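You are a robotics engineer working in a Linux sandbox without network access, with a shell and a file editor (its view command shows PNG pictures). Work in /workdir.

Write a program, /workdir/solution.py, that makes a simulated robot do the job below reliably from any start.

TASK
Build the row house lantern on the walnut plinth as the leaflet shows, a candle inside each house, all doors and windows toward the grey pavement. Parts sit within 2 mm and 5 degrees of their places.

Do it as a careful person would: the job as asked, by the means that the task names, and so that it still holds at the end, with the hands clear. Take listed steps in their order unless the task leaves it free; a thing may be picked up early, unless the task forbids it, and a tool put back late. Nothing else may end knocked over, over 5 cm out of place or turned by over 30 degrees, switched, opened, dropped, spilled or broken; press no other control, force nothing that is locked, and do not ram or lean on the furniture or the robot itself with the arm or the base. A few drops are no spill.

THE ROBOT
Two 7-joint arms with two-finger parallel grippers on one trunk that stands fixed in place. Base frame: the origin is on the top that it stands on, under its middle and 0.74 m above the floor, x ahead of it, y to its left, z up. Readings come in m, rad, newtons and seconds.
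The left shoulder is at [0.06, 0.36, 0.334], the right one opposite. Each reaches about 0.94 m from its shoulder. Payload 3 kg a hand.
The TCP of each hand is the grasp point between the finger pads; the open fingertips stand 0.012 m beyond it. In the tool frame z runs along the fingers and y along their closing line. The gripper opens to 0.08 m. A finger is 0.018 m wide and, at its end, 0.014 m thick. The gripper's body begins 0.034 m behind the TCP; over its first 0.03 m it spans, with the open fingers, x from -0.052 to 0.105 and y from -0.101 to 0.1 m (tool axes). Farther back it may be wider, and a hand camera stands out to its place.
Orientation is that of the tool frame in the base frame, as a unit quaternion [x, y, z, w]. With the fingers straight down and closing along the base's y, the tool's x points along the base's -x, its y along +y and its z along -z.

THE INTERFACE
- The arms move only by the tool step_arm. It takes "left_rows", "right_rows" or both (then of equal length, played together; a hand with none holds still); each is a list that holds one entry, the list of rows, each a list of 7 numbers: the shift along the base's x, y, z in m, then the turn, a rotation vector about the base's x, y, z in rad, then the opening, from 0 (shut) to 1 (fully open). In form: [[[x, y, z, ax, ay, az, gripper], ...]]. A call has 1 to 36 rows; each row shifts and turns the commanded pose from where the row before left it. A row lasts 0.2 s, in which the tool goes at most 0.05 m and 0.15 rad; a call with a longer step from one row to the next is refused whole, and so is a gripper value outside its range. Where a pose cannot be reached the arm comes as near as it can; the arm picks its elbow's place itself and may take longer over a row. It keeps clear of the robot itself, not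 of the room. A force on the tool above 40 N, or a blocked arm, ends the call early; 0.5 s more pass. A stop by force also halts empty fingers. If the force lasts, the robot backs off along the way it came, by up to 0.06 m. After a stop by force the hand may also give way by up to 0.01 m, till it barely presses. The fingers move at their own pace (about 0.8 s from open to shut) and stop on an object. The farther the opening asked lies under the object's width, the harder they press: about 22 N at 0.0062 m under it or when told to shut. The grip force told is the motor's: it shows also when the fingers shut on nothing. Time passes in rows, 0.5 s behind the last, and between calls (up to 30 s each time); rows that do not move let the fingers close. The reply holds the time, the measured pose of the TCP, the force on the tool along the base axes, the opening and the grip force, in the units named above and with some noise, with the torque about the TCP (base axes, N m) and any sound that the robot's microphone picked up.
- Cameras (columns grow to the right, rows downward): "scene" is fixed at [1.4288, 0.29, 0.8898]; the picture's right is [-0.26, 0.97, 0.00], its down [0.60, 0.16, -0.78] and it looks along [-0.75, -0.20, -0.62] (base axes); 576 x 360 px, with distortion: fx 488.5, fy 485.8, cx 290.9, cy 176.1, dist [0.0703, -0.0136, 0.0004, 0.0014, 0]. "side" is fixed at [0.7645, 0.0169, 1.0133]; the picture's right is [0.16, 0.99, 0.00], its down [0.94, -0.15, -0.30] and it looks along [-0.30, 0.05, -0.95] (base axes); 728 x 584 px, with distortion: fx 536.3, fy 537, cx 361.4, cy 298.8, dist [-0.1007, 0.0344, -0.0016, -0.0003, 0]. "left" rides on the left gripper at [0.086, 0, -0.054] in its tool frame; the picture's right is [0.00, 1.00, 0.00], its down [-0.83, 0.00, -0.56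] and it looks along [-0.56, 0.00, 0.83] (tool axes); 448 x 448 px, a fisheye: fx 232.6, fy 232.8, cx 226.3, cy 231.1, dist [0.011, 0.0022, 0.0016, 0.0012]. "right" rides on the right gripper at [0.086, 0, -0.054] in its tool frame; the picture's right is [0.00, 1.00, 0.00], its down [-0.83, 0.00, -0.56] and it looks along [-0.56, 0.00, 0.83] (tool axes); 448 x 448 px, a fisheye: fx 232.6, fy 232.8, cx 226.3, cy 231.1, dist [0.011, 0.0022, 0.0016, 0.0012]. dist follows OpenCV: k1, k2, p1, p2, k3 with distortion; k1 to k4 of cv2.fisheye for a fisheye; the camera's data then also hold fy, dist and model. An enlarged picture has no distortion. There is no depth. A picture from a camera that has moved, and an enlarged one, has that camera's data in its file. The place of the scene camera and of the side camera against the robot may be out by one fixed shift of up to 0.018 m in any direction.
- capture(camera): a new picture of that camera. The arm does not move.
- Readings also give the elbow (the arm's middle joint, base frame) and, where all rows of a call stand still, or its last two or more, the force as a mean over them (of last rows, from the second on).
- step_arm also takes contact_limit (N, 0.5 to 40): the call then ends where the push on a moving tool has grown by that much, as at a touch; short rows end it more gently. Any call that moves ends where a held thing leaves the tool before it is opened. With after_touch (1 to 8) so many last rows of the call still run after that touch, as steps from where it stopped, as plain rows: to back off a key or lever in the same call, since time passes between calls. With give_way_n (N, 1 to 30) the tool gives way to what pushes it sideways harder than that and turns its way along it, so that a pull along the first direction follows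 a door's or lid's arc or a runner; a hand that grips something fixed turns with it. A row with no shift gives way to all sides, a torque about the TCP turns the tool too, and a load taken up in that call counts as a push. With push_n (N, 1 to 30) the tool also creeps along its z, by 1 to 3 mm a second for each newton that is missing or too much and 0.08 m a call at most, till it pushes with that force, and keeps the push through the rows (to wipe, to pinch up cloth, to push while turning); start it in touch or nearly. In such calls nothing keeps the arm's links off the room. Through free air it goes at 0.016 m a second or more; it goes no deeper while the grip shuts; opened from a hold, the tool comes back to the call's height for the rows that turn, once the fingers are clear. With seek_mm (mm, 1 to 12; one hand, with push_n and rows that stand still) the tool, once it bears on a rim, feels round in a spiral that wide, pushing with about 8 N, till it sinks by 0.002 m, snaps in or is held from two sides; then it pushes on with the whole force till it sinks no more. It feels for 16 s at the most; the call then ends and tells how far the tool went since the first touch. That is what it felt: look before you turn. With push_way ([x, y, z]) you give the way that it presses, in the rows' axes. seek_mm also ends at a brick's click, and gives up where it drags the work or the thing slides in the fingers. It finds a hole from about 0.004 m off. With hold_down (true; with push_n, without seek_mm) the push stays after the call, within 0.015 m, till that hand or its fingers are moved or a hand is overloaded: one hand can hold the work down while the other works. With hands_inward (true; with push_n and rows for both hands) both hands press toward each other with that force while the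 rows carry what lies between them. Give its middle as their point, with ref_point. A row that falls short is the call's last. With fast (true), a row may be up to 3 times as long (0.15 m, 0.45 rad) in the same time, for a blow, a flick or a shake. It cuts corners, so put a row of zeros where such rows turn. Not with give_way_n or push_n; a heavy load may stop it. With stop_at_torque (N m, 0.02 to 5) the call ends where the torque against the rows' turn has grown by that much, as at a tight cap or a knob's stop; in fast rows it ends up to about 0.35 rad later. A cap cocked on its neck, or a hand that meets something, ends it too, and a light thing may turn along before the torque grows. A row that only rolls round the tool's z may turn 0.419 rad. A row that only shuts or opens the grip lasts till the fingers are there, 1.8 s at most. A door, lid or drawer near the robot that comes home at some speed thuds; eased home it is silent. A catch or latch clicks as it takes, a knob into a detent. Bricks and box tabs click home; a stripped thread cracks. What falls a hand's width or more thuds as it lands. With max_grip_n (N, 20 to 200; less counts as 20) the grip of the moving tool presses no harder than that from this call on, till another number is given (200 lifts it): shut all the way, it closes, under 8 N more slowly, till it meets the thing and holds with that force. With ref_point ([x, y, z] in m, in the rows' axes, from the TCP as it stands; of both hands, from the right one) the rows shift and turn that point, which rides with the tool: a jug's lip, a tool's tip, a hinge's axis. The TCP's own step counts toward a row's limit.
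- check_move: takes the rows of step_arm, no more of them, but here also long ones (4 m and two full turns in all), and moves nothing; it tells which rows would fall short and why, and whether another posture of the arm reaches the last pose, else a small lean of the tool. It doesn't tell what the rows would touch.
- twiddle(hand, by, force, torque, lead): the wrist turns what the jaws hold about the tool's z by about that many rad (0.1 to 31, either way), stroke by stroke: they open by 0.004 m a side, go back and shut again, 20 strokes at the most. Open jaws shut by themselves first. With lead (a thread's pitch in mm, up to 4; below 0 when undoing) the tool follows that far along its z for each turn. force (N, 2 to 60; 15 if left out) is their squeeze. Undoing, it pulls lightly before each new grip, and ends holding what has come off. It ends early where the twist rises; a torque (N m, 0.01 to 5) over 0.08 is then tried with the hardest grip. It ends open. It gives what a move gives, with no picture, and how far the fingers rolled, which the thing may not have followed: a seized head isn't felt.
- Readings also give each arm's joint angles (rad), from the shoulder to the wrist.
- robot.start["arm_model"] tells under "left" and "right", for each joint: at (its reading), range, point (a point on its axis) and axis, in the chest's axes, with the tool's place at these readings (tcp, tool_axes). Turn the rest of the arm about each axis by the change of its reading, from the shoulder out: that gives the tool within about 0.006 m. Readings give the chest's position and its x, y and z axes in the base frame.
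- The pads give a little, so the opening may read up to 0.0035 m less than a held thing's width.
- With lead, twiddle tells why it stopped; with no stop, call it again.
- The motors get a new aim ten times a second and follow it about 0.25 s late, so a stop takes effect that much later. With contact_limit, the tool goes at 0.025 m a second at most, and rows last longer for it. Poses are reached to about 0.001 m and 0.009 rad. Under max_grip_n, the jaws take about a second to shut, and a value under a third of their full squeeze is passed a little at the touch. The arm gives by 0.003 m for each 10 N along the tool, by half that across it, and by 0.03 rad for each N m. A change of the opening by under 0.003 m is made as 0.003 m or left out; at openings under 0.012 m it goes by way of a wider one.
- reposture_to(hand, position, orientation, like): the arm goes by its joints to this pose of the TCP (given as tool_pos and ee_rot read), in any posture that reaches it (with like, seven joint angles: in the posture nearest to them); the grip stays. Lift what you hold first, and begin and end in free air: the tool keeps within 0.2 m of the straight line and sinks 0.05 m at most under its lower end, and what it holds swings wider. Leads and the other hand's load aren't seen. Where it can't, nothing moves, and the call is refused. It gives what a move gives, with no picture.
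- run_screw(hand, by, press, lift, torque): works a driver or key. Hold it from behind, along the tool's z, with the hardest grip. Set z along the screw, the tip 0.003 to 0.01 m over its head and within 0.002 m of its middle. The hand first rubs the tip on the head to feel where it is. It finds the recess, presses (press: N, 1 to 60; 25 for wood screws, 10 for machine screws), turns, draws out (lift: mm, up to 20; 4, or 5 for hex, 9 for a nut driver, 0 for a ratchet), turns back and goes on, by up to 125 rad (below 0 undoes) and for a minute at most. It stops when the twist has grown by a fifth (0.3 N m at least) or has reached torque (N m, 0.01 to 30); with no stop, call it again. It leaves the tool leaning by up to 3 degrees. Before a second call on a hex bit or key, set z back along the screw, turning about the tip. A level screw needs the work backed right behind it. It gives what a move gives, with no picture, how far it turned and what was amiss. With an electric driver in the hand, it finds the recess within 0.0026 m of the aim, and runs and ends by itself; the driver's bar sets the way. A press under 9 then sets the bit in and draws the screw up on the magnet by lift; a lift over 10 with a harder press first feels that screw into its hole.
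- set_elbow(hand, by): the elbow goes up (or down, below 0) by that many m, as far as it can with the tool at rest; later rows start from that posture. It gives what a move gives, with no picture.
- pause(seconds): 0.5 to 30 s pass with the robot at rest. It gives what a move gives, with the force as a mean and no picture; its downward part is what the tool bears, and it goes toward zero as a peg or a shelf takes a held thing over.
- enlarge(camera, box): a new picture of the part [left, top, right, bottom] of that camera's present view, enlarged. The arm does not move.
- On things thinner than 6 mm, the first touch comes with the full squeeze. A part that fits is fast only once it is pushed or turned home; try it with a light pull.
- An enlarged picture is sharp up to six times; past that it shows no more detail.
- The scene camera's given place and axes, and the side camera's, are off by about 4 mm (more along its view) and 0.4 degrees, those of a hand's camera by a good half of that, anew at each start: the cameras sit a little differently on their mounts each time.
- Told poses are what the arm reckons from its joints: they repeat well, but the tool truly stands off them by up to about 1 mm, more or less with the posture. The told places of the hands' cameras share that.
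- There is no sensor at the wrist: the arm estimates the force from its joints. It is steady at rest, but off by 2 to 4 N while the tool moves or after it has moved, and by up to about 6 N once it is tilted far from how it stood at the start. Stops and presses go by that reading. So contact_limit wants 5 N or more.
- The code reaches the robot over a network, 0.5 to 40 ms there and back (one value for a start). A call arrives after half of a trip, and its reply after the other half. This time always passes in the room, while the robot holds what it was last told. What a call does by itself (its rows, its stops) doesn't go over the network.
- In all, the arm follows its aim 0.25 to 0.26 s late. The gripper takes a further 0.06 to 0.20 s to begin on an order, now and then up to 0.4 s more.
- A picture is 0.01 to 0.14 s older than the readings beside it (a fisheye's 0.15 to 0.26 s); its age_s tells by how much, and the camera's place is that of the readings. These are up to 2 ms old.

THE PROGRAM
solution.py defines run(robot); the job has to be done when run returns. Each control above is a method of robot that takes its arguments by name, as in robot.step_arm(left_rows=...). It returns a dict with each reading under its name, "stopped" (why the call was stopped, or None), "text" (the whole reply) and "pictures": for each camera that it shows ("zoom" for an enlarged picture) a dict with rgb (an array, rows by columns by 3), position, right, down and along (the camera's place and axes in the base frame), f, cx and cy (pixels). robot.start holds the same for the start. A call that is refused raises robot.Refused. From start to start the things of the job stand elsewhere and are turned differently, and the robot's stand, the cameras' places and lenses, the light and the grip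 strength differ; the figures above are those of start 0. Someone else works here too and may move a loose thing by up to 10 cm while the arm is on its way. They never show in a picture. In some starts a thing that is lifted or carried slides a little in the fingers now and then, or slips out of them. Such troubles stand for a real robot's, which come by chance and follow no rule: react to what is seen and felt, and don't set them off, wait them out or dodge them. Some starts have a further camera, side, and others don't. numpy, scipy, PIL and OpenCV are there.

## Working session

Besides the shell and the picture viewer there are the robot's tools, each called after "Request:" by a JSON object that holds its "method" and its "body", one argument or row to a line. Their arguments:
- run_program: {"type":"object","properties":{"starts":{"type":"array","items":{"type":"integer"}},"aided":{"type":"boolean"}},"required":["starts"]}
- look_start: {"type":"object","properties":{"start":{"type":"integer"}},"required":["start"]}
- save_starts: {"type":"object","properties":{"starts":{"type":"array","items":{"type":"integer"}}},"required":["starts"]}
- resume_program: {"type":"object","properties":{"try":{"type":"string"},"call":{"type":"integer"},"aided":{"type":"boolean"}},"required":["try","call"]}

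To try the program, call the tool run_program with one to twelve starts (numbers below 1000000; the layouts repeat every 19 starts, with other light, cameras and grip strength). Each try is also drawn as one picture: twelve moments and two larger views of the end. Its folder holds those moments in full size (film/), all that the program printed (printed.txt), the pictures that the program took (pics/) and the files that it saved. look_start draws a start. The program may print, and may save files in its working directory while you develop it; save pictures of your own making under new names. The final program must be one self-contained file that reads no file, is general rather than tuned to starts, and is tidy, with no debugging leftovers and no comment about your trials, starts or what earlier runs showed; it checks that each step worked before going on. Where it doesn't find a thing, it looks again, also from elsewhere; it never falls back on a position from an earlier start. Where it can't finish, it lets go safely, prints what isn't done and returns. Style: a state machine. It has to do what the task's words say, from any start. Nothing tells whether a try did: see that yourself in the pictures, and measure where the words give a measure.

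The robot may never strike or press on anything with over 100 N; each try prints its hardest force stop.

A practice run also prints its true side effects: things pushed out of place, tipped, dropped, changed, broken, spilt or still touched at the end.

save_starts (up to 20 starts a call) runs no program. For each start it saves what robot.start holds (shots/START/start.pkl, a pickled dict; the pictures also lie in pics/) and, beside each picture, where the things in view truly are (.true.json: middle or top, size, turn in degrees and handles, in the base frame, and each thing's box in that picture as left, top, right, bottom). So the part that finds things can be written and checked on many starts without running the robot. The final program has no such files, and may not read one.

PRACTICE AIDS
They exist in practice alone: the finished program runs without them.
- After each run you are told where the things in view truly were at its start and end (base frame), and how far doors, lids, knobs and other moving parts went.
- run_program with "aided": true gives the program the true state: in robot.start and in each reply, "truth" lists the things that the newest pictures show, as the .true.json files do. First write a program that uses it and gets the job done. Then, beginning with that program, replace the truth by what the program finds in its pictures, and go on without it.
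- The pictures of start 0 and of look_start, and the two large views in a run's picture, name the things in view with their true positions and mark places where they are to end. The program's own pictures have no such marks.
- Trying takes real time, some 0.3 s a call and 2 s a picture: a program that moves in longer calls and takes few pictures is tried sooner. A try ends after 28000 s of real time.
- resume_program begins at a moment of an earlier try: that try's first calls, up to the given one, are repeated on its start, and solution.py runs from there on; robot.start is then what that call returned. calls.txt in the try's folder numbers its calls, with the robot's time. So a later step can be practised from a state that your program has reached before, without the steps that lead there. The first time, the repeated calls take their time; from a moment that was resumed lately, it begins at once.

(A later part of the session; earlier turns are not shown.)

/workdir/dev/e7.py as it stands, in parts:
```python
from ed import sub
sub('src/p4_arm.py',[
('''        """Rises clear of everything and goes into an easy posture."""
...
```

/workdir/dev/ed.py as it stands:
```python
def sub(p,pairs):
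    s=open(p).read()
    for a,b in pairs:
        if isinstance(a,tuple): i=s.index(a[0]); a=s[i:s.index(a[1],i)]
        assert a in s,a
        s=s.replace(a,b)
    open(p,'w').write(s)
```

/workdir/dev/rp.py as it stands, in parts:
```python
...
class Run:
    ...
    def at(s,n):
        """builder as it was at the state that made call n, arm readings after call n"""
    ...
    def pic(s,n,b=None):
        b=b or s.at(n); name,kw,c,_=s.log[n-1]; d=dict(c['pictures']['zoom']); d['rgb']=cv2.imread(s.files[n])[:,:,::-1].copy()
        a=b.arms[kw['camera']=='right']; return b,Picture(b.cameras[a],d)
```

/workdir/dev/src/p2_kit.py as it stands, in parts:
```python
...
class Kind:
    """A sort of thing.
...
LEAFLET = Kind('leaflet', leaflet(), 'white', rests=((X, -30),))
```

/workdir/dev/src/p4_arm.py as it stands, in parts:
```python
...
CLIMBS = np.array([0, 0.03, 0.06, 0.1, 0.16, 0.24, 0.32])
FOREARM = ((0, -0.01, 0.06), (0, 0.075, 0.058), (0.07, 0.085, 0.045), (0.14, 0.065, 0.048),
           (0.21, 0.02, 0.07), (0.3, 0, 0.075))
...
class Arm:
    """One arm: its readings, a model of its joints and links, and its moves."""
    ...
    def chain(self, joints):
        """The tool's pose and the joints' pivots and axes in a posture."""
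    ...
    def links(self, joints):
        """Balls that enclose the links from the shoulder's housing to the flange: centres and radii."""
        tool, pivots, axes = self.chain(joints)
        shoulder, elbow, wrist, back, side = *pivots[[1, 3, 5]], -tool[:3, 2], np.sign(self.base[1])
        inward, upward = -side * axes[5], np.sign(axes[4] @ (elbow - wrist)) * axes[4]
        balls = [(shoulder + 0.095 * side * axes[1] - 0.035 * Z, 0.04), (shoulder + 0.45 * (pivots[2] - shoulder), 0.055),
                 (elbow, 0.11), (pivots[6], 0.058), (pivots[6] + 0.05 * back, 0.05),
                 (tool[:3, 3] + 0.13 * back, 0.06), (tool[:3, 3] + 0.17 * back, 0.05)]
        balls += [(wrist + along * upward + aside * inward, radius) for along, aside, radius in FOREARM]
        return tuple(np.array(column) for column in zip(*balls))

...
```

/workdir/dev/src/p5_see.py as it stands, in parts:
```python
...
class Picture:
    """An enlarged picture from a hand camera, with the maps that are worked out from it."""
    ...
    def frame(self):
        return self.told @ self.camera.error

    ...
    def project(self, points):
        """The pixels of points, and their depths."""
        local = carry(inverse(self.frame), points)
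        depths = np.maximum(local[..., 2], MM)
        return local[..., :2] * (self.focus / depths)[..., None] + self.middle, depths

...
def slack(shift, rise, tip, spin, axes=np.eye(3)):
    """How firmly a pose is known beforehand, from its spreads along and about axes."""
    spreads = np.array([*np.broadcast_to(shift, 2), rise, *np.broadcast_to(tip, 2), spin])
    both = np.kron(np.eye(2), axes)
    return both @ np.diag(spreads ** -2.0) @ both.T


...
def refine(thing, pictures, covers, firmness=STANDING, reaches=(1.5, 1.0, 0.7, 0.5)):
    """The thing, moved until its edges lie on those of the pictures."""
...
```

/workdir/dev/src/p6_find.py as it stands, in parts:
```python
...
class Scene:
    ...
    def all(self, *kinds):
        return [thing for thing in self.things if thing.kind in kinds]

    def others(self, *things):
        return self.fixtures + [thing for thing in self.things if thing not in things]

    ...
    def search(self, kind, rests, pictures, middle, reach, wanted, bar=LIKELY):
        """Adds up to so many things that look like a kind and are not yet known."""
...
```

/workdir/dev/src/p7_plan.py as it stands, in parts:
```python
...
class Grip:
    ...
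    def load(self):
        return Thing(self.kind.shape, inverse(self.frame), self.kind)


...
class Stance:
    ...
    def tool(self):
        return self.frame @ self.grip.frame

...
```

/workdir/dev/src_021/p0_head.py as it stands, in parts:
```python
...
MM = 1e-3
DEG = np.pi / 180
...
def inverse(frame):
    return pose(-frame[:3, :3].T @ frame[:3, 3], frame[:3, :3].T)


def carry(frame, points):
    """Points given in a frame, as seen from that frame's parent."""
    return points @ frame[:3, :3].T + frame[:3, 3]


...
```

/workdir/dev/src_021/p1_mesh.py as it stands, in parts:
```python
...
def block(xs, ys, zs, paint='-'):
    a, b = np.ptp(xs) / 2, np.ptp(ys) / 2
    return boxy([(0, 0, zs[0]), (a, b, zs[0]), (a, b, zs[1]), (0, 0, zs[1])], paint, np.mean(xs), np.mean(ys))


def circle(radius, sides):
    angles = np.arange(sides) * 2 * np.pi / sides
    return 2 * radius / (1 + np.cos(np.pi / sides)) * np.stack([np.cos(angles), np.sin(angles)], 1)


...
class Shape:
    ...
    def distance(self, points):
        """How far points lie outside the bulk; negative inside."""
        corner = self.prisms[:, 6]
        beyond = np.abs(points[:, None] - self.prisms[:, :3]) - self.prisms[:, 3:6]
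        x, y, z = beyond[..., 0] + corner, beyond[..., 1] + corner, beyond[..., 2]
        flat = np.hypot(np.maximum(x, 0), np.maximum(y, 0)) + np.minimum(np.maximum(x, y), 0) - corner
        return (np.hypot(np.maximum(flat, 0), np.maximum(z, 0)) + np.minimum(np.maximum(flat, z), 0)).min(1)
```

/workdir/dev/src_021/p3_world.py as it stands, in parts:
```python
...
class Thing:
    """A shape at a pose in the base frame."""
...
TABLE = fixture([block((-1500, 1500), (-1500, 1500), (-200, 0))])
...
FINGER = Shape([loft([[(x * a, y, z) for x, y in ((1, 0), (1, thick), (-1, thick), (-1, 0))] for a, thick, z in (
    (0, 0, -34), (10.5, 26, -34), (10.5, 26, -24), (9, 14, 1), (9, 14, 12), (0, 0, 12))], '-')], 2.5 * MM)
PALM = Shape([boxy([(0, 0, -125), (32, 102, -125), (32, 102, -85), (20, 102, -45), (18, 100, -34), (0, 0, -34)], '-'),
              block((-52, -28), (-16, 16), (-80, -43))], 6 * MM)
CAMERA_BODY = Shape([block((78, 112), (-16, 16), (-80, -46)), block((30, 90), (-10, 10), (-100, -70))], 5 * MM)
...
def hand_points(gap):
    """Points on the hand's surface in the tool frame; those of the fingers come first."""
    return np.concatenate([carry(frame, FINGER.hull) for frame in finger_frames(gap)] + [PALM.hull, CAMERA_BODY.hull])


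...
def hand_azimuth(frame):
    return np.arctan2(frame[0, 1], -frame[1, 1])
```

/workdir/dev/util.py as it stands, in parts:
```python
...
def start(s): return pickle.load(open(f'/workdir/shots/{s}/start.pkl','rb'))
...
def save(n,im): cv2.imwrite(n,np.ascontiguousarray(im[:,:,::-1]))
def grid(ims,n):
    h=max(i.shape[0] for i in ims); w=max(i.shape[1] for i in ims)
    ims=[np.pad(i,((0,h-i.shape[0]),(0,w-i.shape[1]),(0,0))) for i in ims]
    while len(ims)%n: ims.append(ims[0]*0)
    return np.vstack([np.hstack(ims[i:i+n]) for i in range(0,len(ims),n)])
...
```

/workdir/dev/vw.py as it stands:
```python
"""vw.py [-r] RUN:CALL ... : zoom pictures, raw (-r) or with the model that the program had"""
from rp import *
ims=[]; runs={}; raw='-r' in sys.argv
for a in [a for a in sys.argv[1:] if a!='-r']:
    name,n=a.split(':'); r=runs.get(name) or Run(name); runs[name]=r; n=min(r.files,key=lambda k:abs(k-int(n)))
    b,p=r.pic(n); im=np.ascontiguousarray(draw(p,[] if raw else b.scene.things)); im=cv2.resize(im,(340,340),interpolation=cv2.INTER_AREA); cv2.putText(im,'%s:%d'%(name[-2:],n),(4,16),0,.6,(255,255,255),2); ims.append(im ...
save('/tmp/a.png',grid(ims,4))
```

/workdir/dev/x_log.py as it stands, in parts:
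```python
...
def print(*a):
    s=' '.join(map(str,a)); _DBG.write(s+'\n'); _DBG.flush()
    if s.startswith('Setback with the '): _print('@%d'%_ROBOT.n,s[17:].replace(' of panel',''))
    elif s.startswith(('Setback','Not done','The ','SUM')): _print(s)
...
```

View /tmp/a.png

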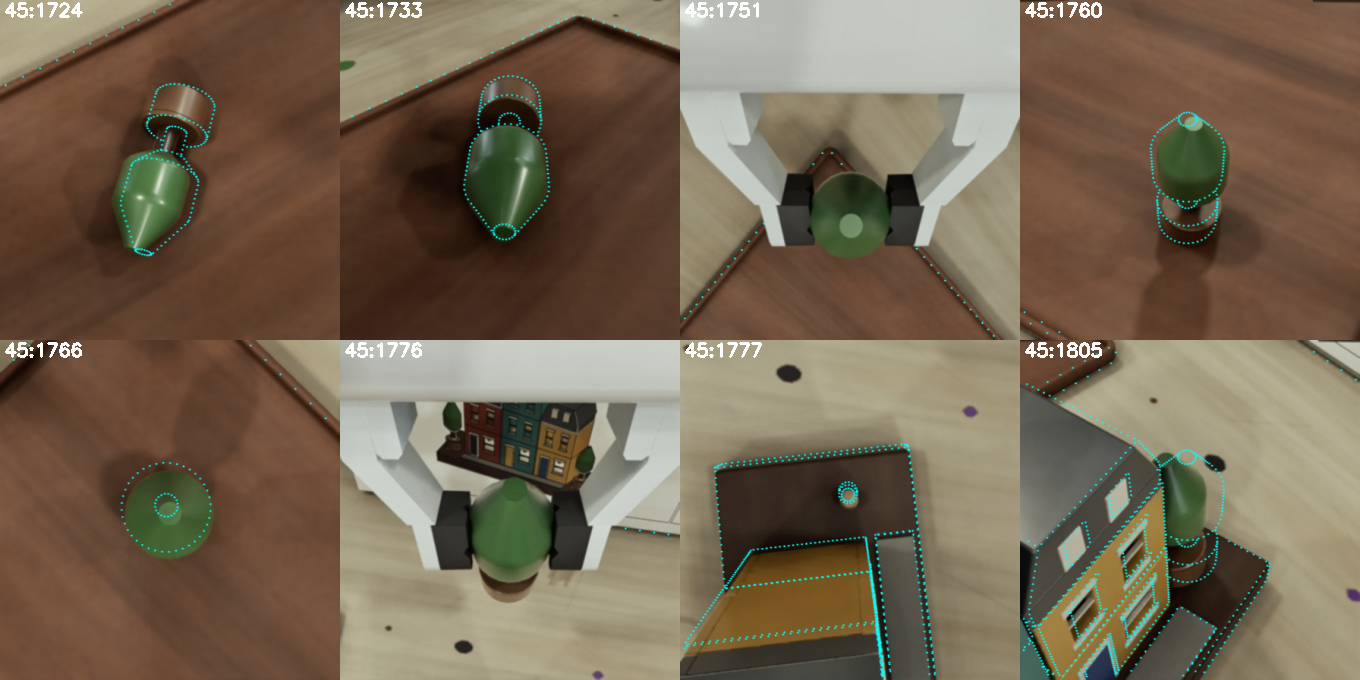

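```bash
cd /workdir/dev; cat off.py | head -60; cat > /tmp/t1.py <<'E'
import sys; sys.path.insert(0,'/workdir/dev')
from rp import *
r=Run('024_start45')
name,kw,c,_=r.log[1743]
rows=np.array(kw['left_rows'][0]); p0=np.array(r.log[1740][2]['left_tool_pos'])
print((p0+np.cumsum(rows[:,:3],0))[-8:].round(3)); print(c['text'][-500:]); 
for n in (1683,1708,1751,1776,1822):
    b,p=r.pic(n); arm=b.arm
    out=[]
    for f in p.hand[:2]:
        q=Picture.__new__(Picture); q.__dict__.update(p.__dict__); q.hand=[]; q.load=[]
        k=Kind('f',FINGER,'white'); t=Thing(FINGER,f.frame,k)
        g=refine(t,[q],p.load,slack(3*MM,3*MM,0.01*DEG,0.01*DEG),(2,1.5,1,.7))
        out.append(((g.frame-t.frame)[:3,3]@arm.tool[:3,:3]*1e3).round(1))
    print(n,out)
E
python3 /tmp/t1.py; ls ../runs/024_start45/film | head -20; cat ../runs/024_start45/printed.txt | tail -12
```

```text
"""offline: rebuild Picture objects from a log.pkl"""
from util import *
import sys,time
_loadsample=None
for f in sorted(glob.glob('/workdir/dev/src/p[0-7]*.py')): exec(compile(open(f).read(),f,'exec'))
KINDS={'walnut plinth':PLINTH,'battery candle':CANDLE,'chimney pot':CHIMNEY,'gable roof piece':GABLE,'flat roof piece':FLAT,'mansard roof piece':MANSARD,'model tree':TREE}
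for c in COLOURS: KINDS[c+' ground floor piece']=GROUND[c]; KINDS[c+' upper floor piece']=UPPER[c]
def from_truth(t):
    k=KINDS[t['name']]; c=np.array(t['centre']); yaw=t['yaw']*DEG
    z=0.005 if c[2]-k.shape.half[2]>0.0025 else 0
    return Thing(k.shape,pose((c[0],c[1],z),turn(Z*yaw)),k)
def load(path):
    d=pickle.load(open(path,'rb'))
    class R: start=d['start']
    arm=Arm(R,'left'); cam=Camera(arm); pics={}
    for z in d['log']:
        arm.tool,arm.gap=z['tool'],z['gap']; pics.setdefault(z['tag'],[]).append(Picture(cam,z))
    pts=square(0.3,30)+(0.42,0.05,0); cam.balance(pics['wide'],pts)
    return cam,pics,d['truth']
def draw(pic,things,z=1,covers=None):
    im=cv2.resize(np.clip(pic.balanced,0,255).astype(np.uint8),None,fx=z,fy=z)
    for t in things:
        o=Outline.of(t,pic,(lambda p:pic.frames(p)) if t in pic.hand else (lambda p:pic.shows(p,[c for c in (things if covers is None else covers) if c is not t and c not in pic.hand])))
        for u in (pic.project(o.points)[0]+.5)*z-.5: cv2.circle(im,tuple(int(round(v*8)) for v in u),5,(0,255,255),-1,cv2.LINE_AA,3)
    return im[::-1,::-1]
LOGS=sorted(glob.glob('/workdir/runs/00[89]*/log.pkl'))
[[0.339 0.031 0.153]
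 [0.334 0.035 0.144]
 [0.329 0.04  0.134]
 [0.324 0.043 0.126]
 [0.322 0.045 0.123]
 [0.322 0.045 0.121]
 [0.322 0.045 0.116]
 [0.322 0.045 0.113]]
er_gap: 0.08
right_grasp_force: 0.1
right_joint angles: [-1.773, 0.272, -0.168, 1.55, 0.044, 1.325, -0.024]
right_elbow: [0.014, -0.5169, 0.6171]
left joints allow a turn about the tool's z of: [3.316, -2.269]
the left wrist leant on something, up to 11 N
chest position: [0.0001, -0.0001, 0.3341]
chest axes: [[1.0, 0.0, 0.0], [0.0, 1.0, 0.0], [0.0, 0.0, 1.0]]
stops so far: 1
stopped in row 31 (left hand): the arm was blocked (hand on something outside); the commanded pose is now the measured one
1683 [array([-3.8,  0.4,  1.5]), array([-1.1, -0. ,  0.8])]
1708 [array([-4.6,  1.2,  1.9]), array([-1.8, -0.9,  1.2])]
1751 [array([-4.3,  1.1,  2.1]), array([-4.4, -2.6,  2.1])]
1776 [array([-4.7,  0.9,  2. ]), array([-2.4, -1.2,  0.4])]
1822 [array([-4.4,  1.2,  1.9]), array([-1.8, -1. ,  0.2])]
00_0s.png
01_56s.png
02_120s.png
03_239s.png
04_407s.png
05_642s.png
06_898s.png
07_1123s.png
08_1382s.png
09_1914s.png
10_2357s.png
11_2769s.png
@1756 tree 8: a part is set aside
@1777 tree 8: there is no way down
@1789 tree 8: it does not go down
@1806 tree 8: it is 4.6 mm and 0.0 degrees off
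@1833 tree 8: it is not in its place
@1946 chimney pot 7: it is 1.7 mm and 0.0 degrees off
@1995 tree 8: no such part is to be seen
@2043 tree 8: no such part is to be seen
@2091 tree 8: no such part is to be seen
@2140 tree 8: no such part is to be seen
Not done: the tree of panel 8
SUM calls 2226 t 2770 real 3593 maxcpu 37 rss 470 worst 1.6 0.1 mansard roof
```

```bash
cd /workdir/runs/024_start45; ls pics | sed 's/^[0-9]*_//' | sort | uniq -c; cd /workdir/dev; cat > /tmp/t1.py <<'E'
import sys; sys.path.insert(0,'/workdir/dev')
from rp import *
import re,collections
r=Run('024_start45'); b=r.at(1744); arm=b.arm
L=b.scene.all(LEAFLET)[0]; print(L.frame.round(3))
c,rad=arm.links(arm.joints)
for t in b.scene.others()+[TABLE]:
    d=(t.distance(c,0.3)-rad)
    if d.min()<0.08 and t is not arm.pedestal: print(t.kind and t.kind.name,(d*1e3).round(0))
print(c.round(3))
print(carry(inverse(L.frame),c).round(3)[3:8])
# all notes of leaning in all runs
for d in sorted(glob.glob('/workdir/runs/02[0-4]*/calls.pkl')):
    log=pickle.load(open(d,'rb'))['log']
    for i,(n,kw,c,_) in enumerate(log):
        if isinstance(c,dict):
            for l in c.get('text','').split('\n'):
                if 'leant' in l or 'knock' in l or 'struck' in l or 'brush' in l: print(d.split('/')[-2],i+1,l)
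E
python3 /tmp/t1.py
```

```text
      1 left.json
      1 left.png
      1 right.json
      1 right.png
      1 scene.json
      1 scene.png
      1 side.json
      1 side.png
    735 zoom.json
    735 zoom.png
[[ 0.693 -0.624 -0.362  0.315]
 [ 0.721  0.6    0.346  0.194]
 [ 0.002 -0.501  0.865  0.   ]
 [ 0.     0.     0.     1.   ]]
leaflet [ 80. 196. 190.  52.  38.  37.  29.  74.  34.  65. 119. 170. 225.]
[[0.127 0.427 0.299]
 [0.064 0.356 0.476]
 [0.112 0.28  0.647]
 [0.244 0.079 0.174]
 [0.204 0.096 0.199]
 [0.22  0.089 0.189]
 [0.189 0.103 0.21 ]
 [0.205 0.108 0.304]
 [0.228 0.188 0.287]
 [0.221 0.215 0.352]
 [0.206 0.213 0.423]
 [0.184 0.188 0.499]
 [0.165 0.192 0.589]]
[[-0.132 -0.111  0.136]
 [-0.147 -0.089  0.179]
 [-0.141 -0.098  0.162]
 [-0.153 -0.08   0.196]
 [-0.138 -0.135  0.273]]
022_start22 517 the left upper arm leant on something, up to 21 N
024_start45 1744 the left wrist leant on something, up to 11 N
```

```bash
cd /workdir/dev; cat t_balls.py | head -40; python3 - <<'E'
import sys; sys.path.insert(0,'/workdir/dev')
from rp import *
for n in ('024_start45','024_start38','023_start27'):
    b=Run(n).at(10); a=b.arms[0]; t,p,ax=a.chain(a.joints); print(carry(inverse(t),p).round(3)[4:].tolist())
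E
ls ../shots | head -30
```

```text
from off import *
ims=[]
for st in (0,):
    class R: start=start(st)
    for cam in ('side','scene'):
        p=R.start['pictures'].get(cam)
        if p is None: continue
        p=dict(p); 
        for k in ('position','right','down','along'): p[k]=np.array(p[k])
        z=1.3 if cam=='side' else 1.64
        im=cv2.resize(p['rgb'],None,fx=z,fy=z)
        for n in ('left','right'):
            A=Arm(R,n); c,r=A.links(A.joints); print(n,A.chain(A.joints)[2][5])
            uv=project(p,c); d=(c-p['position'])@p['along']
            for i in range(len(c)):
                col=(255,0,0) if i>4 else (0,160,0)
                cv2.circle(im,tuple(int(v*z) for v in uv[i]),int(r[i]/d[i]*p['f']*z),col,1,cv2.LINE_AA)
        ims.append(im)
save("/tmp/a.png",grid([ims[0][:520],ims[1][:330]],1))
[[-0.088, 0.0, -0.207], [-0.088, 0.0, -0.207], [-0.0, -0.0, -0.1]]
[[-0.088, -0.0, -0.207], [-0.088, -0.0, -0.207], [-0.0, 0.0, -0.1]]
[[-0.088, 0.0, -0.207], [-0.088, 0.0, -0.207], [-0.0, 0.0, -0.1]]
0
1
10
11
12
13
14
15
16
17
18
2
3
4
5
6
7
8
9
```

```bash
cd /workdir/dev; cp -r src src_024; python3 - <<'E'
from ed import sub
sub('src/p4_arm.py',[("""                 (elbow, 0.11), (pivots[6], 0.058), (pivots[6] + 0.05 * back, 0.05),
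                 (tool[:3, 3] + 0.13 * back, 0.06), (tool[:3, 3] + 0.17 * back, 0.05)]
""","""                 (elbow, 0.11)]
        balls += [(tool[:3, 3] + along * back, radius) for along, radius in WRIST]
"""),("FOREARM = (","WRIST = ((0.1, 0.058), (0.13, 0.06), (0.17, 0.052), (0.205, 0.055), (0.235, 0.05))\nFOREARM = (")])
E
cat > /tmp/t1.py <<'E'
import sys; sys.path.insert(0,'/workdir/dev')
from off import *
ims=[]
for st,cam,n in ((0,'scene','left'),(0,'scene','right'),(3,'scene','left'),(7,'scene','right'),(0,'side','left'),(0,'side','right')):
    class R: start=start(st)
    p=dict(R.start['pictures'][cam])
    for k in ('position','right','down','along'): p[k]=np.array(p[k])
    A=Arm(R,n); c,r=A.links(A.joints); z=3
    im=cv2.resize(p['rgb'],None,fx=z,fy=z,interpolation=cv2.INTER_CUBIC)
    uv=project(p,c); d=(c-p['position'])@p['along']
    for i in range(3,len(c)):
        cv2.circle(im,tuple(int(v*z) for v in uv[i]),int(r[i]/d[i]*p['f']*z),(255,0,0) if i>7 else (0,160,0),1,cv2.LINE_AA)
    u,v=(uv[5]*z).astype(int); im=cv2.copyMakeBorder(im,300,300,300,300,cv2.BORDER_CONSTANT); ims.append(im[v+100:v+500,u+100:u+500])
save("/tmp/a.png",grid(ims,3))
E
python3 /tmp/t1.py
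```

```text
(no output)
```

View /tmp/a.png

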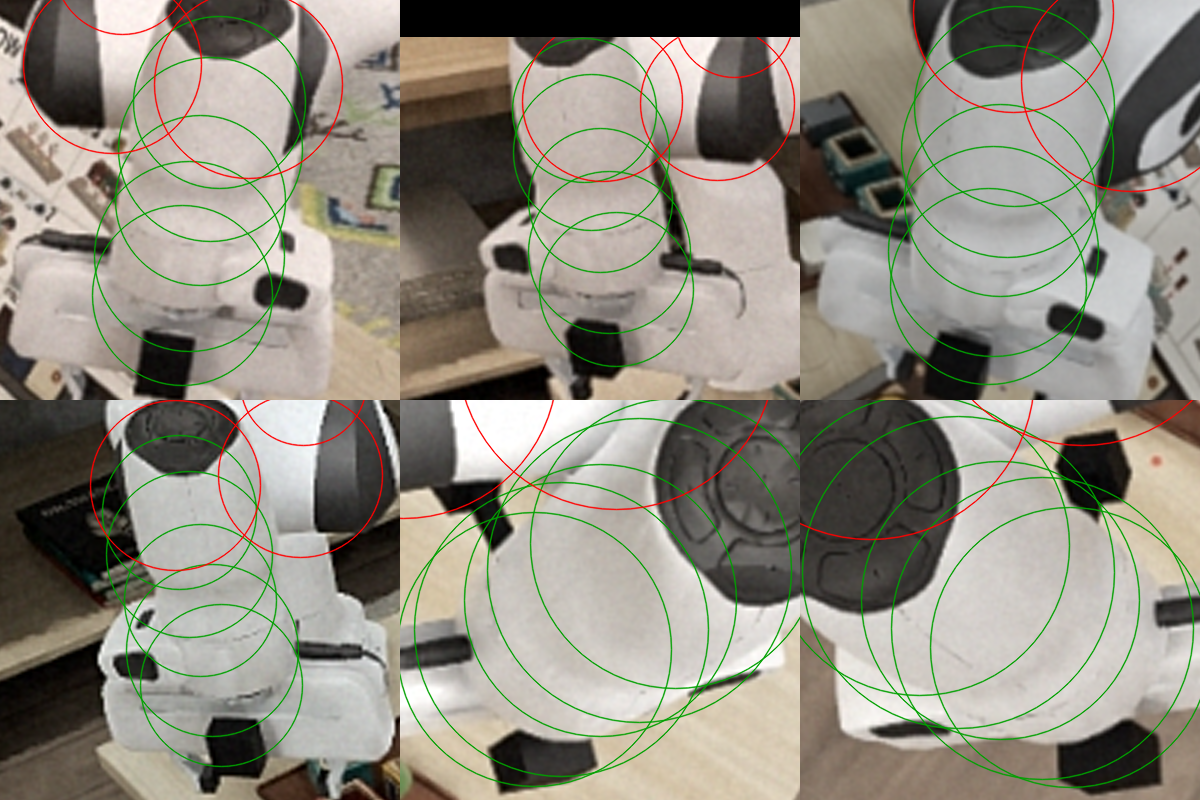

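```bash
cd /workdir/dev; python3 - <<'E'
from ed import sub
sub('src/p4_arm.py',[("(0.235, 0.05))","(0.24, 0.055))")])
sub('src/p3_world.py',[("""              block((-52, -28), (-16, 16), (-80, -43))], 6 * MM)""","""              block((-52, -28), (-16, 16), (-80, -43)), block((-30, 30), (-88, 88), (-160, -125))], 6 * MM)""")])
E
cat > /tmp/t1.py <<'E'
import sys; sys.path.insert(0,'/workdir/dev')
from rp import *
r=Run('024_start45'); b=r.at(1744); arm=b.arm
L=b.scene.all(LEAFLET)[0]
c,rad=arm.links(arm.joints); print(((L.distance(c,0.3)-rad)*1e3).round(0), L.distance(carry(arm.tool,hand_points(arm.gap)),.1).min())
E
python3 /tmp/t1.py; cd ../runs; grep -n "" 024_start53/debug.txt | awk -F'[@ ]' '1' | sed -n '/n13[0-9][0-9] /,$p' | cut -c1-150 | grep -v "build@\|feel\|trim" | head -110
```

```text
[ 80. 196. 190.  52.  37.  27.   9.  -7.  74.  34.  65. 119. 170. 225.] 0.03191480883842493
274:inspect>PLAN n1308 t1590 real2180 cpu5 
275:plan>APPROACH n1313 t1602 real2195 cpu3 left final=True az-151 tilt-10 gap64 at [0.005 0.    0.034]
276:    refit@1317 teal upper floor e0.22 p0.65 s742 moved [ 2.9 -2.   0. ] err 2.6 4.2 y173.1
277:Setback with the teal upper floor of panel 5: the part has gone
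278:survey>TAKE_STOCK n1350 t1628 real2228 cpu0 20 things
279:take_stock>SURVEY n1350 t1628 real2249 cpu14 20 things
280:survey>TAKE_STOCK n1383 t1665 real2283 cpu0 20 things
281:take_stock>MEASURE n1383 t1665 real2285 cpu2 21 things
282:    gauge@1399 4 views cam [-1.   1.8 -0.2] [ 0.19  0.16 -0.19] plinth e0.80 err -0.6 -0.1 y-0.1
283:    3(0.2 -0.1 z-0.3 y-0.1 e59) 4(-0.6 0.1 z-0.4 y0.1 e69) 5(-0.6 0.2 z-0.6 y0.0 e67) 6(-0.3 -0.8 z0.3 y0.1 e74) 7(-0.1 -0.3 z0.2 y0.4 e73) 8(-0.6
284:choose>INSPECT n1399 t1685 real2307 cpu0 == the teal upper floor of panel 5
285:    examine@1403 teal upper floor 1 e0.50 p0.53 s875 lead 17 lean 0 err -0.8 6.2 y170.5
286:    examine@1403 teal upper floor 6 e0.50 p0.53 s875 lead 17 lean 0 err -0.8 6.2 y170.5
287:    examine@1407 teal upper floor 1 e0.50 p0.64 s942 lead 19 lean 0 err 3.8 -0.9 y10.0
288:    examine@1407 teal upper floor 6 e0.50 p0.64 s942 lead 19 lean 0 err 3.8 -0.9 y10.0
289:    examine@1411 teal upper floor 1 e0.49 p0.58 s940 lead 19 lean 0 err -2.0 5.5 y169.8
290:    examine@1411 teal upper floor 6 e0.49 p0.58 s940 lead 19 lean 0 err -2.0 5.5 y169.8
291:inspect>PLAN n1411 t1707 real2337 cpu6 
292:plan>APPROACH n1416 t1720 real2349 cpu3 left final=True az29 tilt10 gap64 at [-0.005  0.     0.034]
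293:    refit@1420 teal upper floor e0.44 p0.29 s905 moved [ 2.8 -4.9 -0.1] err 0.8 0.6 y172.1
295:grasp>TRANSPORT n1425 t1732 real2357 cpu0 gap 54.3
296:    held@1430 e0.48 p0.01 s455 moved [ -6.8  -0.  -13.6] turn 27.6 err 1.8 -7.1 y172.7
298:    refit@1431 teal upper floor e0.79 p0.59 s861 moved [ 0.1  0.  -0.1] err -0.1 1.1 y-0.0
299:    stopped@1434: in row 4 (left hand): the force on the tool changed by as much as was asked; the c
301:Setback with the teal upper floor of panel 5: it does not go down
302:    held@1439 e0.65 p0.07 s231 moved [ 0.9 -0.2 -4.9] turn 0.1 err 2.3 -11.3 y178.1
304:    refit@1440 teal upper floor e0.82 p0.54 s723 moved [ 0.1 -0.7 -0.2] err 0.1 1.7 y-0.6
305:Setback with the teal upper floor of panel 5: the arm fell short
306:Setback with the teal upper floor of panel 5: there is no way to carry it
307:Setback with the teal upper floor of panel 5: there is no way to carry it
308:Setback with the teal upper floor of panel 5: there is no way to carry it
309:    stopped@1445: in row 6 (left hand): the force on the tool changed by as much as was asked; the c
311:survey>TAKE_STOCK n1478 t1772 real2421 cpu1 20 things
312:take_stock>SURVEY n1478 t1772 real2443 cpu20 20 things
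313:survey>TAKE_STOCK n1510 t1809 real2491 cpu1 20 things
314:take_stock>SURVEY n1510 t1809 real2509 cpu17 20 things
315:survey>TAKE_STOCK n1543 t1849 real2556 cpu1 20 things
316:take_stock>MEASURE n1543 t1849 real2574 cpu18 20 things
317:    gauge@1559 4 views cam [-0.1  1.5  0.2] [ 0.15 -0.03  0.03] plinth e0.80 err -0.5 -0.0 y-0.4
318:    3(-0.3 -0.1 z-0.2 y-0.1 e64) 4(-0.0 0.1 z-0.3 y0.8 e70) 5(-0.6 0.0 z-0.0 y-0.0 e68) 6(-0.7 -0.6 z0.3 y-0.2 e59) 7(-0.1 -0.3 z0.6 y0.6 e22) 8(-
319:choose>VERIFY n1559 t1884 real2607 cpu0 == the teal upper floor of panel 4
321:    refit@1564 teal upper floor e0.26 p0.67 s730 moved [-16.6  15.4  -0.4] err -17.1 14.9 y0.3
322:Setback with the teal upper floor of panel 4: it is not in its place
323:survey>TAKE_STOCK n1596 t1905 real2649 cpu1 19 things
324:take_stock>MEASURE n1596 t1905 real2669 cpu20 19 things
325:    gauge@1615 4 views cam [-0.2  1.3 -0.1] [0.19 0.01 0.01] plinth e0.78 err -0.6 -0.3 y-0.4
326:    3(-0.5 -0.1 z-0.3 y0.0 e53) 4(-0.2 0.1 z-0.1 y0.9 e32) 5(-0.6 0.2 z-0.2 y0.0 e63) 6(-0.7 -0.6 z0.2 y-0.3 e58) 8(-0.7 0.1 z-0.1 y0.2 e51)
327:choose>VERIFY n1615 t1955 real2713 cpu0 == the teal ground floor of panel 3
329:    refit@1620 teal ground floor e0.16 p0.50 s540 moved [-16.6  16.2  -1.1] err -16.8 15.8 y-5.3
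330:Setback with the teal ground floor of panel 3: it is not in its place
331:survey>TAKE_STOCK n1652 t1978 real2751 cpu1 18 things
332:take_stock>MEASURE n1652 t1978 real2780 cpu22 18 things
333:    gauge@1669 4 views cam [-0.4  1.7  0.2] [ 0.21  0.05 -0.08] plinth e0.67 err -0.5 -0.0 y-0.3
334:    1(0.6 0.3 z0.4 y0.0 e0) 3(-0.4 -0.1 z-0.1 y-0.1 e49) 5(-0.6 0.1 z-0.3 y-0.0 e57) 6(-0.7 -0.5 z0.4 y-0.2 e56) 8(-0.7 0.1 z0.2 y0.2 e58)
335:choose>VERIFY n1669 t2025 real2819 cpu0 == the candle of panel 2
337:    refit@1674 candle e0.72 p0.00 s45 moved [-13.4 -16.5   0.3] err -13.3 -17.7 y0.0
338:Setback with the candle of panel 2: it is 21.4 mm and 2.1 degrees off
339:Setback with the candle of panel 2: there is no way to grip it
340:plan>SURVEY n1674 t2029 real2959 cpu122 
341:survey>TAKE_STOCK n1707 t2082 real3028 cpu10 18 things
342:take_stock>MEASURE n1707 t2082 real3044 cpu16 18 things
343:    gauge@1723 4 views cam [-1.5  1.7  0.1] [ 0.19  0.27 -0.25] plinth e0.57 err -0.7 0.1 y-0.0
344:    1(14.0 -16.3 z0.3 y0.0 e8) 3(-0.2 0.0 z-0.4 y-0.1 e49) 5(-0.5 0.2 z-0.6 y0.2 e58) 6(-0.5 -0.4 z0.2 y-0.2 e58) 8(-0.5 0.2 z0.1 y0.2 e57)
345:Setback with the candle of panel 2: it is 21.5 mm and 2.1 degrees off
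346:Setback with the candle of panel 2: there is no way to grip it
347:plan>SURVEY n1723 t2126 real3176 cpu90 
348:survey>TAKE_STOCK n1756 t2182 real3230 cpu10 18 things
349:take_stock>MEASURE n1756 t2182 real3252 cpu21 18 things
350:    gauge@1772 4 views cam [-0.8  1.7 -0. ] [ 0.18  0.13 -0.14] plinth e0.59 err -0.6 -0.0 y-0.2
351:    1(13.9 -16.2 z0.7 y0.0 e1) 3(-0.4 -0.1 z-0.2 y-0.0 e48) 5(-0.6 0.2 z-0.4 y-0.0 e58) 6(-0.7 -0.5 z0.3 y-0.2 e57) 8(-0.6 0.1 z0.1 y0.1 e56)
352:Setback with the candle of panel 2: it is 21.4 mm and 2.1 degrees off
353:Setback with the candle of panel 2: there is no way to grip it
354:plan>SURVEY n1772 t2235 real3375 cpu89 
355:survey>FINISH n1772 t2235 real3375 cpu0 18 things
356:MEASURE 8 views; camera [-0.8  1.4 -0. ] [ 0.18  0.12 -0.11]
357:OFF red ground floor     3  -0.5   0.1  -0.2 yaw -0.0
358:OFF yellow ground floor  3  -0.4   0.3  -0.5 yaw -0.0
359:OFF red upper floor      4  -0.8  -0.4  -0.0 yaw -0.2
360:OFF yellow upper floor   4  -0.4   0.3  -0.1 yaw  0.2
361:Not done: the candle of panel 2, the teal ground floor of panel 3, the teal upper floor of panel 4, the teal upper floor of panel 5, the gable roo
362:SUM calls 1812 t 2320 real 3452 maxcpu 122 rss 409 worst 0.9 -0.0 red upper floor
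```

```bash
cd /workdir/dev; cat > /tmp/t1.py <<'E'
import sys; sys.path.insert(0,'/workdir/dev')
from rp import *
def show(r,a,b):
  for n in range(a,b):
    name,kw,c,_=r.log[n-1]
    if isinstance(c,dict) and 'left_tool_pos' in c:
        R=Rotation.from_quat(c['left_ee_rot']).as_matrix()
        print(n,name,len(kw.get('left_rows',[[]])[0]),np.round(c['left_tool_pos'],3),'az%.0f tilt%.0f'%(hand_azimuth(R)/DEG,np.arcsin(R[2,0])/DEG),np.round(c['left_joint angles'],2),np.round(c['left_contact_force'],0),str(c.get('stopped'))[:30])
    else: print(n,name,str(c.get('text'))[:100] if isinstance(c,dict) else c)
show(Run('024_start45'),1775,1804)
r=Run('024_start53'); show(r,1430,1447); print(r.log[1441][2]['text'][-400:])
E
python3 /tmp/t1.py; python3 vw.py -r 024_start45:1776 024_start45:1785 024_start45:1794 024_start45:1822 024_start45:1832 024_start53:1430 024_start53:1439 024_start53:1440
```

```text
1775 pause 0 [0.296 0.075 0.121] az-36 tilt30 [ 0.56  0.    0.21  2.7  -2.45  0.11 -0.57] [-1.  0.  1.] None
1776 enlarge 1.78 times; it has an f, cx and cy of its own
1777 enlarge 2.40 times; it has an f, cx and cy of its own
1778 step_arm 6 [0.295 0.075 0.29 ] az-36 tilt30 [ 1.07 -0.73 -0.27  2.99 -0.72  0.42 -2.35] [ 0. -2.  2.] None
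1779 step_arm 6 [0.347 0.013 0.42 ] az-36 tilt30 [ 1.24 -0.62 -0.3   2.57 -0.52  0.72 -2.5 ] [-1. -2.  0.] None
1780 reposture_to 0 [ 0.51  -0.102  0.395] az134 tilt0 [ 0.79  0.27  0.01  1.55 -0.    1.32  0.  ] [-2.  0.  1.] None
1781 check_move every row is in reach
1782 check_move every row is in reach
1783 step_arm 29 [0.287 0.059 0.125] az-24 tilt29 [ 0.64 -0.03  0.17  2.76 -1.92  0.2  -0.87] [ 0. -0.  0.] None
1784 pause 0 [0.288 0.059 0.125] az-24 tilt29 [ 0.64 -0.03  0.17  2.76 -1.92  0.2  -0.87] [ 0. -0.  1.] None
1785 enlarge 1.87 times; it has an f, cx and cy of its own
1786 enlarge 2.44 times; it has an f, cx and cy of its own
1787 check_move every row is in reach
1788 step_arm 9 [0.361 0.026 0.202] az-24 tilt48 [ 0.56 -0.14  0.25  2.66 -2.14  0.31 -0.68] [-2. -1.  2.] None
1789 step_arm 14 [0.361 0.028 0.147] az-24 tilt48 [ 0.59  0.03  0.26  2.64 -2.32  0.44 -0.48] [-3. -1.  4.] stopped in row 8 (left hand): 
1790 check_move every row is in reach
1791 check_move every row is in reach
1792 step_arm 7 [0.294 0.075 0.131] az-36 tilt48 [ 0.63 -0.11  0.28  2.85 -2.7   0.46 -0.18] [-2. -1.  2.] None
1793 pause 0 [0.294 0.075 0.131] az-36 tilt48 [ 0.63 -0.11  0.28  2.85 -2.7   0.46 -0.18] [-2. -1.  2.] None
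1794 enlarge 1.98 times; it has an f, cx and cy of its own
1795 enlarge 2.97 times; it has an f, cx and cy of its own
1796 check_move every row is in reach
1797 step_arm 8 [0.358 0.029 0.217] az-36 tilt48 [ 0.51 -0.16  0.28  2.61 -2.57  0.17 -0.43] [-2. -1.  3.] None
1798 step_arm 14 [0.359 0.029 0.102] az-36 tilt48 [ 0.55  0.17  0.28  2.61 -2.76  0.49 -0.24] [-1. -2.  1.] None
1799 step_arm 8 [0.357 0.03  0.09 ] az-36 tilt47 [ 0.55  0.2   0.28  2.61 -2.76  0.52 -0.24] [-1. -2.  3.] None
1800 step_arm 1 [0.358 0.03  0.09 ] az-36 tilt47 [ 0.55  0.2   0.28  2.61 -2.76  0.52 -0.24] [-2. -1.  2.] None
1801 step_arm 1 [0.358 0.03  0.09 ] az-36 tilt47 [ 0.55  0.2   0.28  2.61 -2.76  0.52 -0.24] [-2. -1.  3.] None
1802 check_move every row is in reach
1803 step_arm 17 [0.415 0.031 0.192] az4 tilt-1 [ 0.53  0.03  0.21  2.43  0.    0.68 -2.34] [-3. -1.  2.] None
1430 enlarge 1.52 times; it has an f, cx and cy of its own
1431 enlarge 1.77 times; it has an f, cx and cy of its own
1432 check_move every row is in reach
1433 step_arm 6 [0.413 0.014 0.15 ] az104 tilt-17 [ 0.72  0.12  0.09  2.55  0.59  0.26 -1.08] [ 1.  0. -1.] None
1434 step_arm 5 [0.413 0.014 0.137] az103 tilt-18 [ 0.7   0.15  0.12  2.54  0.66  0.22 -1.15] [ 1.  1. -2.] stopped in row 4 (left hand): 
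1435 check_move every row is in reach
1436 check_move every row is in reach
1437 step_arm 3 [ 0.418 -0.006  0.17 ] az104 tilt-18 [ 0.74  0.1   0.08  2.51  0.5   0.3  -0.97] [-1.  0. -1.] None
1438 pause 0 [ 0.418 -0.006  0.17 ] az104 tilt-18 [ 0.74  0.1   0.08  2.51  0.5   0.3  -0.97] [-1.  0. -1.] None
1439 enlarge 1.57 times; it has an f, cx and cy of its own
1440 enlarge 1.67 times; it has an f, cx and cy of its own
1441 check_move every row is in reach
1442 step_arm 4 [0.415 0.009 0.137] az104 tilt-18 [ 0.7   0.16  0.12  2.53  0.64  0.22 -1.12] [-0. -2. 19.] None
1443 pause 0 [0.415 0.009 0.137] az104 tilt-18 [ 0.7   0.16  0.12  2.53  0.64  0.22 -1.12] [-0. -2. 19.] None
1444 step_arm 3 [0.414 0.011 0.169] az104 tilt-17 [ 0.72  0.07  0.08  2.55  0.51  0.3  -1.  ] [ 1.  0. -0.] None
1445 step_arm 18 [0.414 0.011 0.137] az104 tilt-17 [ 0.7   0.16  0.12  2.54  0.62  0.22 -1.1 ] [1. 0. 1.] stopped in row 6 (left hand): 
1446 step_arm 1 [0.414 0.011 0.137] az104 tilt-17 [ 0.7   0.16  0.12  2.54  0.62  0.22 -1.1 ] [1. 0. 0.] None
_contact_force: [0.6, -0.1, -0.1]
right_torque: [-0.06, 0.11, -0.04]
right_finger_gap: 0.0802
right_grasp_force: 0.1
right_joint angles: [-1.801, 0.272, -0.136, 1.55, 0.035, 1.323, -0.023]
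right_elbow: [0.0119, -0.5168, 0.6159]
left joints allow a turn about the tool's z of: [3.84, -3.316]
chest position: [-0.0003, 0.0, 0.3341]
chest axes: [[1.0, 0.0, 0.0002], [0.0, 1.0, 0.0], [-0.0002, 0.0, 1.0]]
```

View /tmp/a.png

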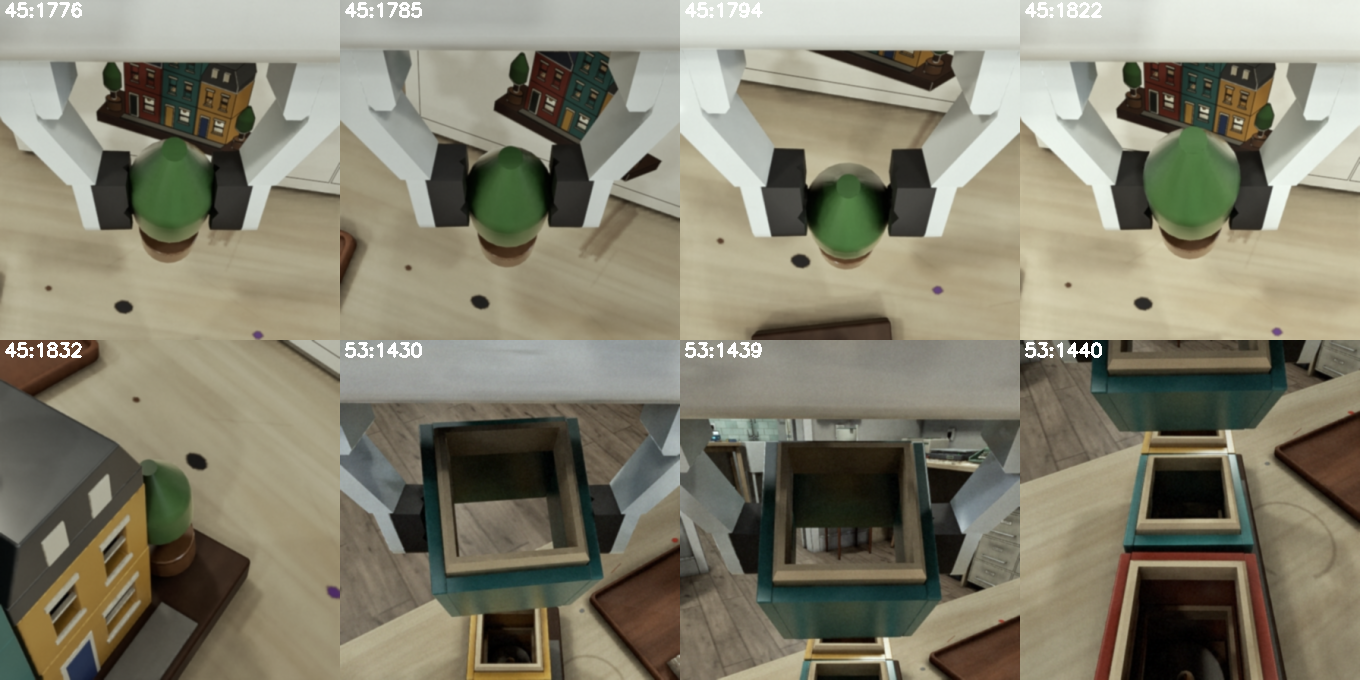

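```bash
cd /workdir/dev; cat > t_es.py <<'E'
import re,glob,sys,collections,numpy as np
D=collections.defaultdict(list)
for pre in sys.argv[1:]:
  for f in sorted(glob.glob('/workdir/runs/%s*/debug.txt'%pre)):
    kind=None; state=None
    for l in open(f):
        m=re.search(r'== the (.*) of panel',l)
        if m: kind=m[1].split()[-2] if 'floor' in m[1] else m[1].split()[0]; state='appr'
        m=re.search(r'(examine|held|refit)@(\d+).* e(-?[\d.]+) p([\d.]+) s(\d+)',l)
        if l.startswith('grasp>'): state='x'
        if m and kind and (m[1]!='refit' or state=='appr'):
            lead=re.search(r'lead (\d+)',l); tu=re.search(r'turn ([\d.]+)',l)
            D[m[1],kind].append((float(m[3]),float(m[4]),int(lead[1]) if lead else 0,float(tu[1]) if tu else 0,f.split('/')[-2][-2:]+':'+m[2]))
for k in sorted(D):
    v=D[k]; e=np.array([x[0] for x in v]); p=np.array([x[1] for x in v]); w=sorted(v)[:2]
    print('%-8s %-8s n%3d e min %.2f p5 %.2f med %.2f | p min %.2f p5 %.2f med %.2f | lead min %d turn max %.1f |'%(*k,len(v),e.min(),np.percentile(e,5),np.median(e),p.min(),np.percentile(p,5),np.median(p),min(x[2] for x in v),max(x[3] for x in v)),[x[4] for x in w])
E
python3 t_es.py 021 022 023
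```

```text
examine  candle   n 52 e min 0.04 p5 0.10 med 0.96 | p min 0.00 p5 0.00 med 0.85 | lead min 999 turn max 0.0 | ['22:111', '27:145']
examine  chimney  n 25 e min 0.81 p5 0.81 med 0.85 | p min 0.70 p5 0.77 med 0.85 | lead min 999 turn max 0.0 | ['20:707', '33:745']
examine  flat     n 13 e min 0.89 p5 0.89 med 0.91 | p min 0.74 p5 0.75 med 0.78 | lead min 179 turn max 0.0 | ['25:730', '37:586']
examine  gable    n 13 e min 0.78 p5 0.80 med 0.86 | p min 0.69 p5 0.69 med 0.81 | lead min 8 turn max 0.0 | ['20:551', '29:548']
examine  ground   n 51 e min 0.67 p5 0.70 med 0.80 | p min 0.41 p5 0.53 med 0.61 | lead min 0 turn max 0.0 | ['20:183', '25:334']
examine  mansard  n 19 e min 0.77 p5 0.77 med 0.83 | p min 0.53 p5 0.55 med 0.76 | lead min 53 turn max 0.0 | ['33:622', '20:582']
examine  tree     n 27 e min 0.62 p5 0.64 med 0.75 | p min 0.87 p5 0.88 med 0.90 | lead min 999 turn max 0.0 | ['25:874', '25:874']
examine  upper    n 57 e min 0.76 p5 0.79 med 0.83 | p min 0.31 p5 0.42 med 0.62 | lead min 0 turn max 0.0 | ['25:468', '25:510']
held     candle   n 40 e min 0.56 p5 0.59 med 0.68 | p min 0.45 p5 0.48 med 0.61 | lead min 0 turn max 1.8 | ['25:298', '37:76']
held     chimney  n 25 e min 0.59 p5 0.67 med 0.75 | p min 0.54 p5 0.55 med 0.62 | lead min 0 turn max 0.0 | ['29:735', '20:723']
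held     flat     n 14 e min 0.63 p5 0.64 med 0.68 | p min 0.08 p5 0.10 med 0.33 | lead min 0 turn max 0.5 | ['25:746', '27:738']
held     gable    n 13 e min 0.75 p5 0.79 med 0.86 | p min 0.67 p5 0.80 med 0.92 | lead min 0 turn max 2.7 | ['25:664', '34:512']
held     ground   n 42 e min 0.66 p5 0.69 med 0.76 | p min 0.60 p5 0.72 med 0.84 | lead min 0 turn max 1.5 | ['25:427', '37:280']
held     mansard  n 17 e min 0.67 p5 0.69 med 0.75 | p min 0.72 p5 0.78 med 0.90 | lead min 0 turn max 3.2 | ['25:705', '34:777']
held     tree     n 29 e min 0.49 p5 0.53 med 0.63 | p min 0.20 p5 0.29 med 0.53 | lead min 0 turn max 1.8 | ['29:856', '29:820']
held     upper    n 52 e min 0.67 p5 0.70 med 0.76 | p min 0.60 p5 0.67 med 0.82 | lead min 0 turn max 0.5 | ['25:561', '25:611']
refit    candle   n 44 e min 0.11 p5 0.95 med 0.97 | p min 0.00 p5 0.74 med 0.83 | lead min 0 turn max 0.0 | ['23:66', '33:139']
refit    chimney  n 25 e min 0.84 p5 0.84 med 0.89 | p min 0.67 p5 0.72 med 0.88 | lead min 0 turn max 0.0 | ['33:787', '33:751']
refit    flat     n 14 e min 0.88 p5 0.89 med 0.91 | p min 0.61 p5 0.75 med 0.85 | lead min 0 turn max 0.0 | ['25:736', '32:689']
refit    gable    n 13 e min 0.77 p5 0.78 med 0.83 | p min 0.60 p5 0.64 med 0.77 | lead min 0 turn max 0.0 | ['20:557', '29:557']
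refit    ground   n 45 e min 0.10 p5 0.75 med 0.82 | p min 0.04 p5 0.29 med 0.58 | lead min 0 turn max 0.0 | ['20:266', '25:350']
refit    mansard  n 18 e min 0.20 p5 0.66 med 0.81 | p min 0.00 p5 0.62 med 0.89 | lead min 0 turn max 0.0 | ['36:528', '29:590']
refit    tree     n 27 e min 0.71 p5 0.75 med 0.84 | p min 0.69 p5 0.80 med 0.85 | lead min 0 turn max 0.0 | ['25:880', '27:899']
refit    upper    n 53 e min 0.75 p5 0.78 med 0.84 | p min 0.34 p5 0.38 med 0.62 | lead min 0 turn max 0.0 | ['33:402', '33:440']
```

```bash
cd /workdir/runs; for d in 024*; do echo $d $(grep "examine@" $d/debug.txt | awk '{n=$1; sub("examine@","",n); for(i=1;i<=NF;i++) if($i~/^e-?0\./){e=substr($i,2)}; last[n]=e" "$2"-"$3; ord[++k]=n} END{for(j=1;j<=k;j++){n=ord[j]; if(!(n in s)){s[n]=1; split(last[n],a," "); if(a[1]<0.65) printf "%s:%s:%s ",n,a[2],a[1]}}}'); done
```

```text
024_start38 335:red-ground:0.52 390:red-ground:0.58 394:red-ground:0.51 398:red-upper:0.50 496:red-ground:0.50 580:red-ground:0.53 635:red-ground:0.53 639:red-ground:0.47 643:red-ground:0.54 727:red-ground:0.53 780:red-ground:0.51 784:red-ground:0.53 788:red-ground:0.52 872:red-upper:0.52
024_start40 847:flat-roof:0.37 966:flat-roof:0.39 1084:flat-roof:0.38 1412:flat-roof:0.43 1416:flat-roof:0.37 1501:flat-roof:0.33
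024_start43 121:candle-3:0.11
024_start45 555:teal-upper:0.49 735:teal-upper:0.45 739:teal-ground:0.59 743:teal-ground:0.57 830:teal-upper:0.44 834:teal-upper:0.41 838:teal-ground:0.60 842:teal-ground:0.47 846:teal-upper:0.44 905:teal-upper:0.42 995:teal-ground:0.51 999:teal-ground:0.50 1051:teal-upper:0.51 1144:teal-ground:0.45 1148:teal-upper:0.49 1152:teal-upper:0.58 1217:teal-ground:0.48 1221:teal-upper:0.50 1226:teal-ground:0.62 1230:teal-ground:0.45 1234:teal-upper:0.43
024_start47
024_start49
024_start53 733:teal-upper:0.46 796:teal-upper:0.47 888:teal-ground:0.42 892:teal-upper:0.50 896:teal-upper:0.47 957:teal-upper:0.47 961:teal-ground:0.47 965:teal-upper:0.51 1059:teal-upper:0.52 1063:teal-ground:0.52 1067:teal-upper:0.51 1128:teal-upper:0.51 1132:teal-ground:0.47 1136:teal-upper:0.51 1231:teal-upper:0.49 1235:teal-upper:0.50 1239:teal-upper:0.48 1300:teal-upper:0.50 1304:teal-upper:0.50 1308:teal-upper:0.47 1403:teal-upper:0.50 1407:teal-upper:0.50 1411:teal-upper:0.49
```

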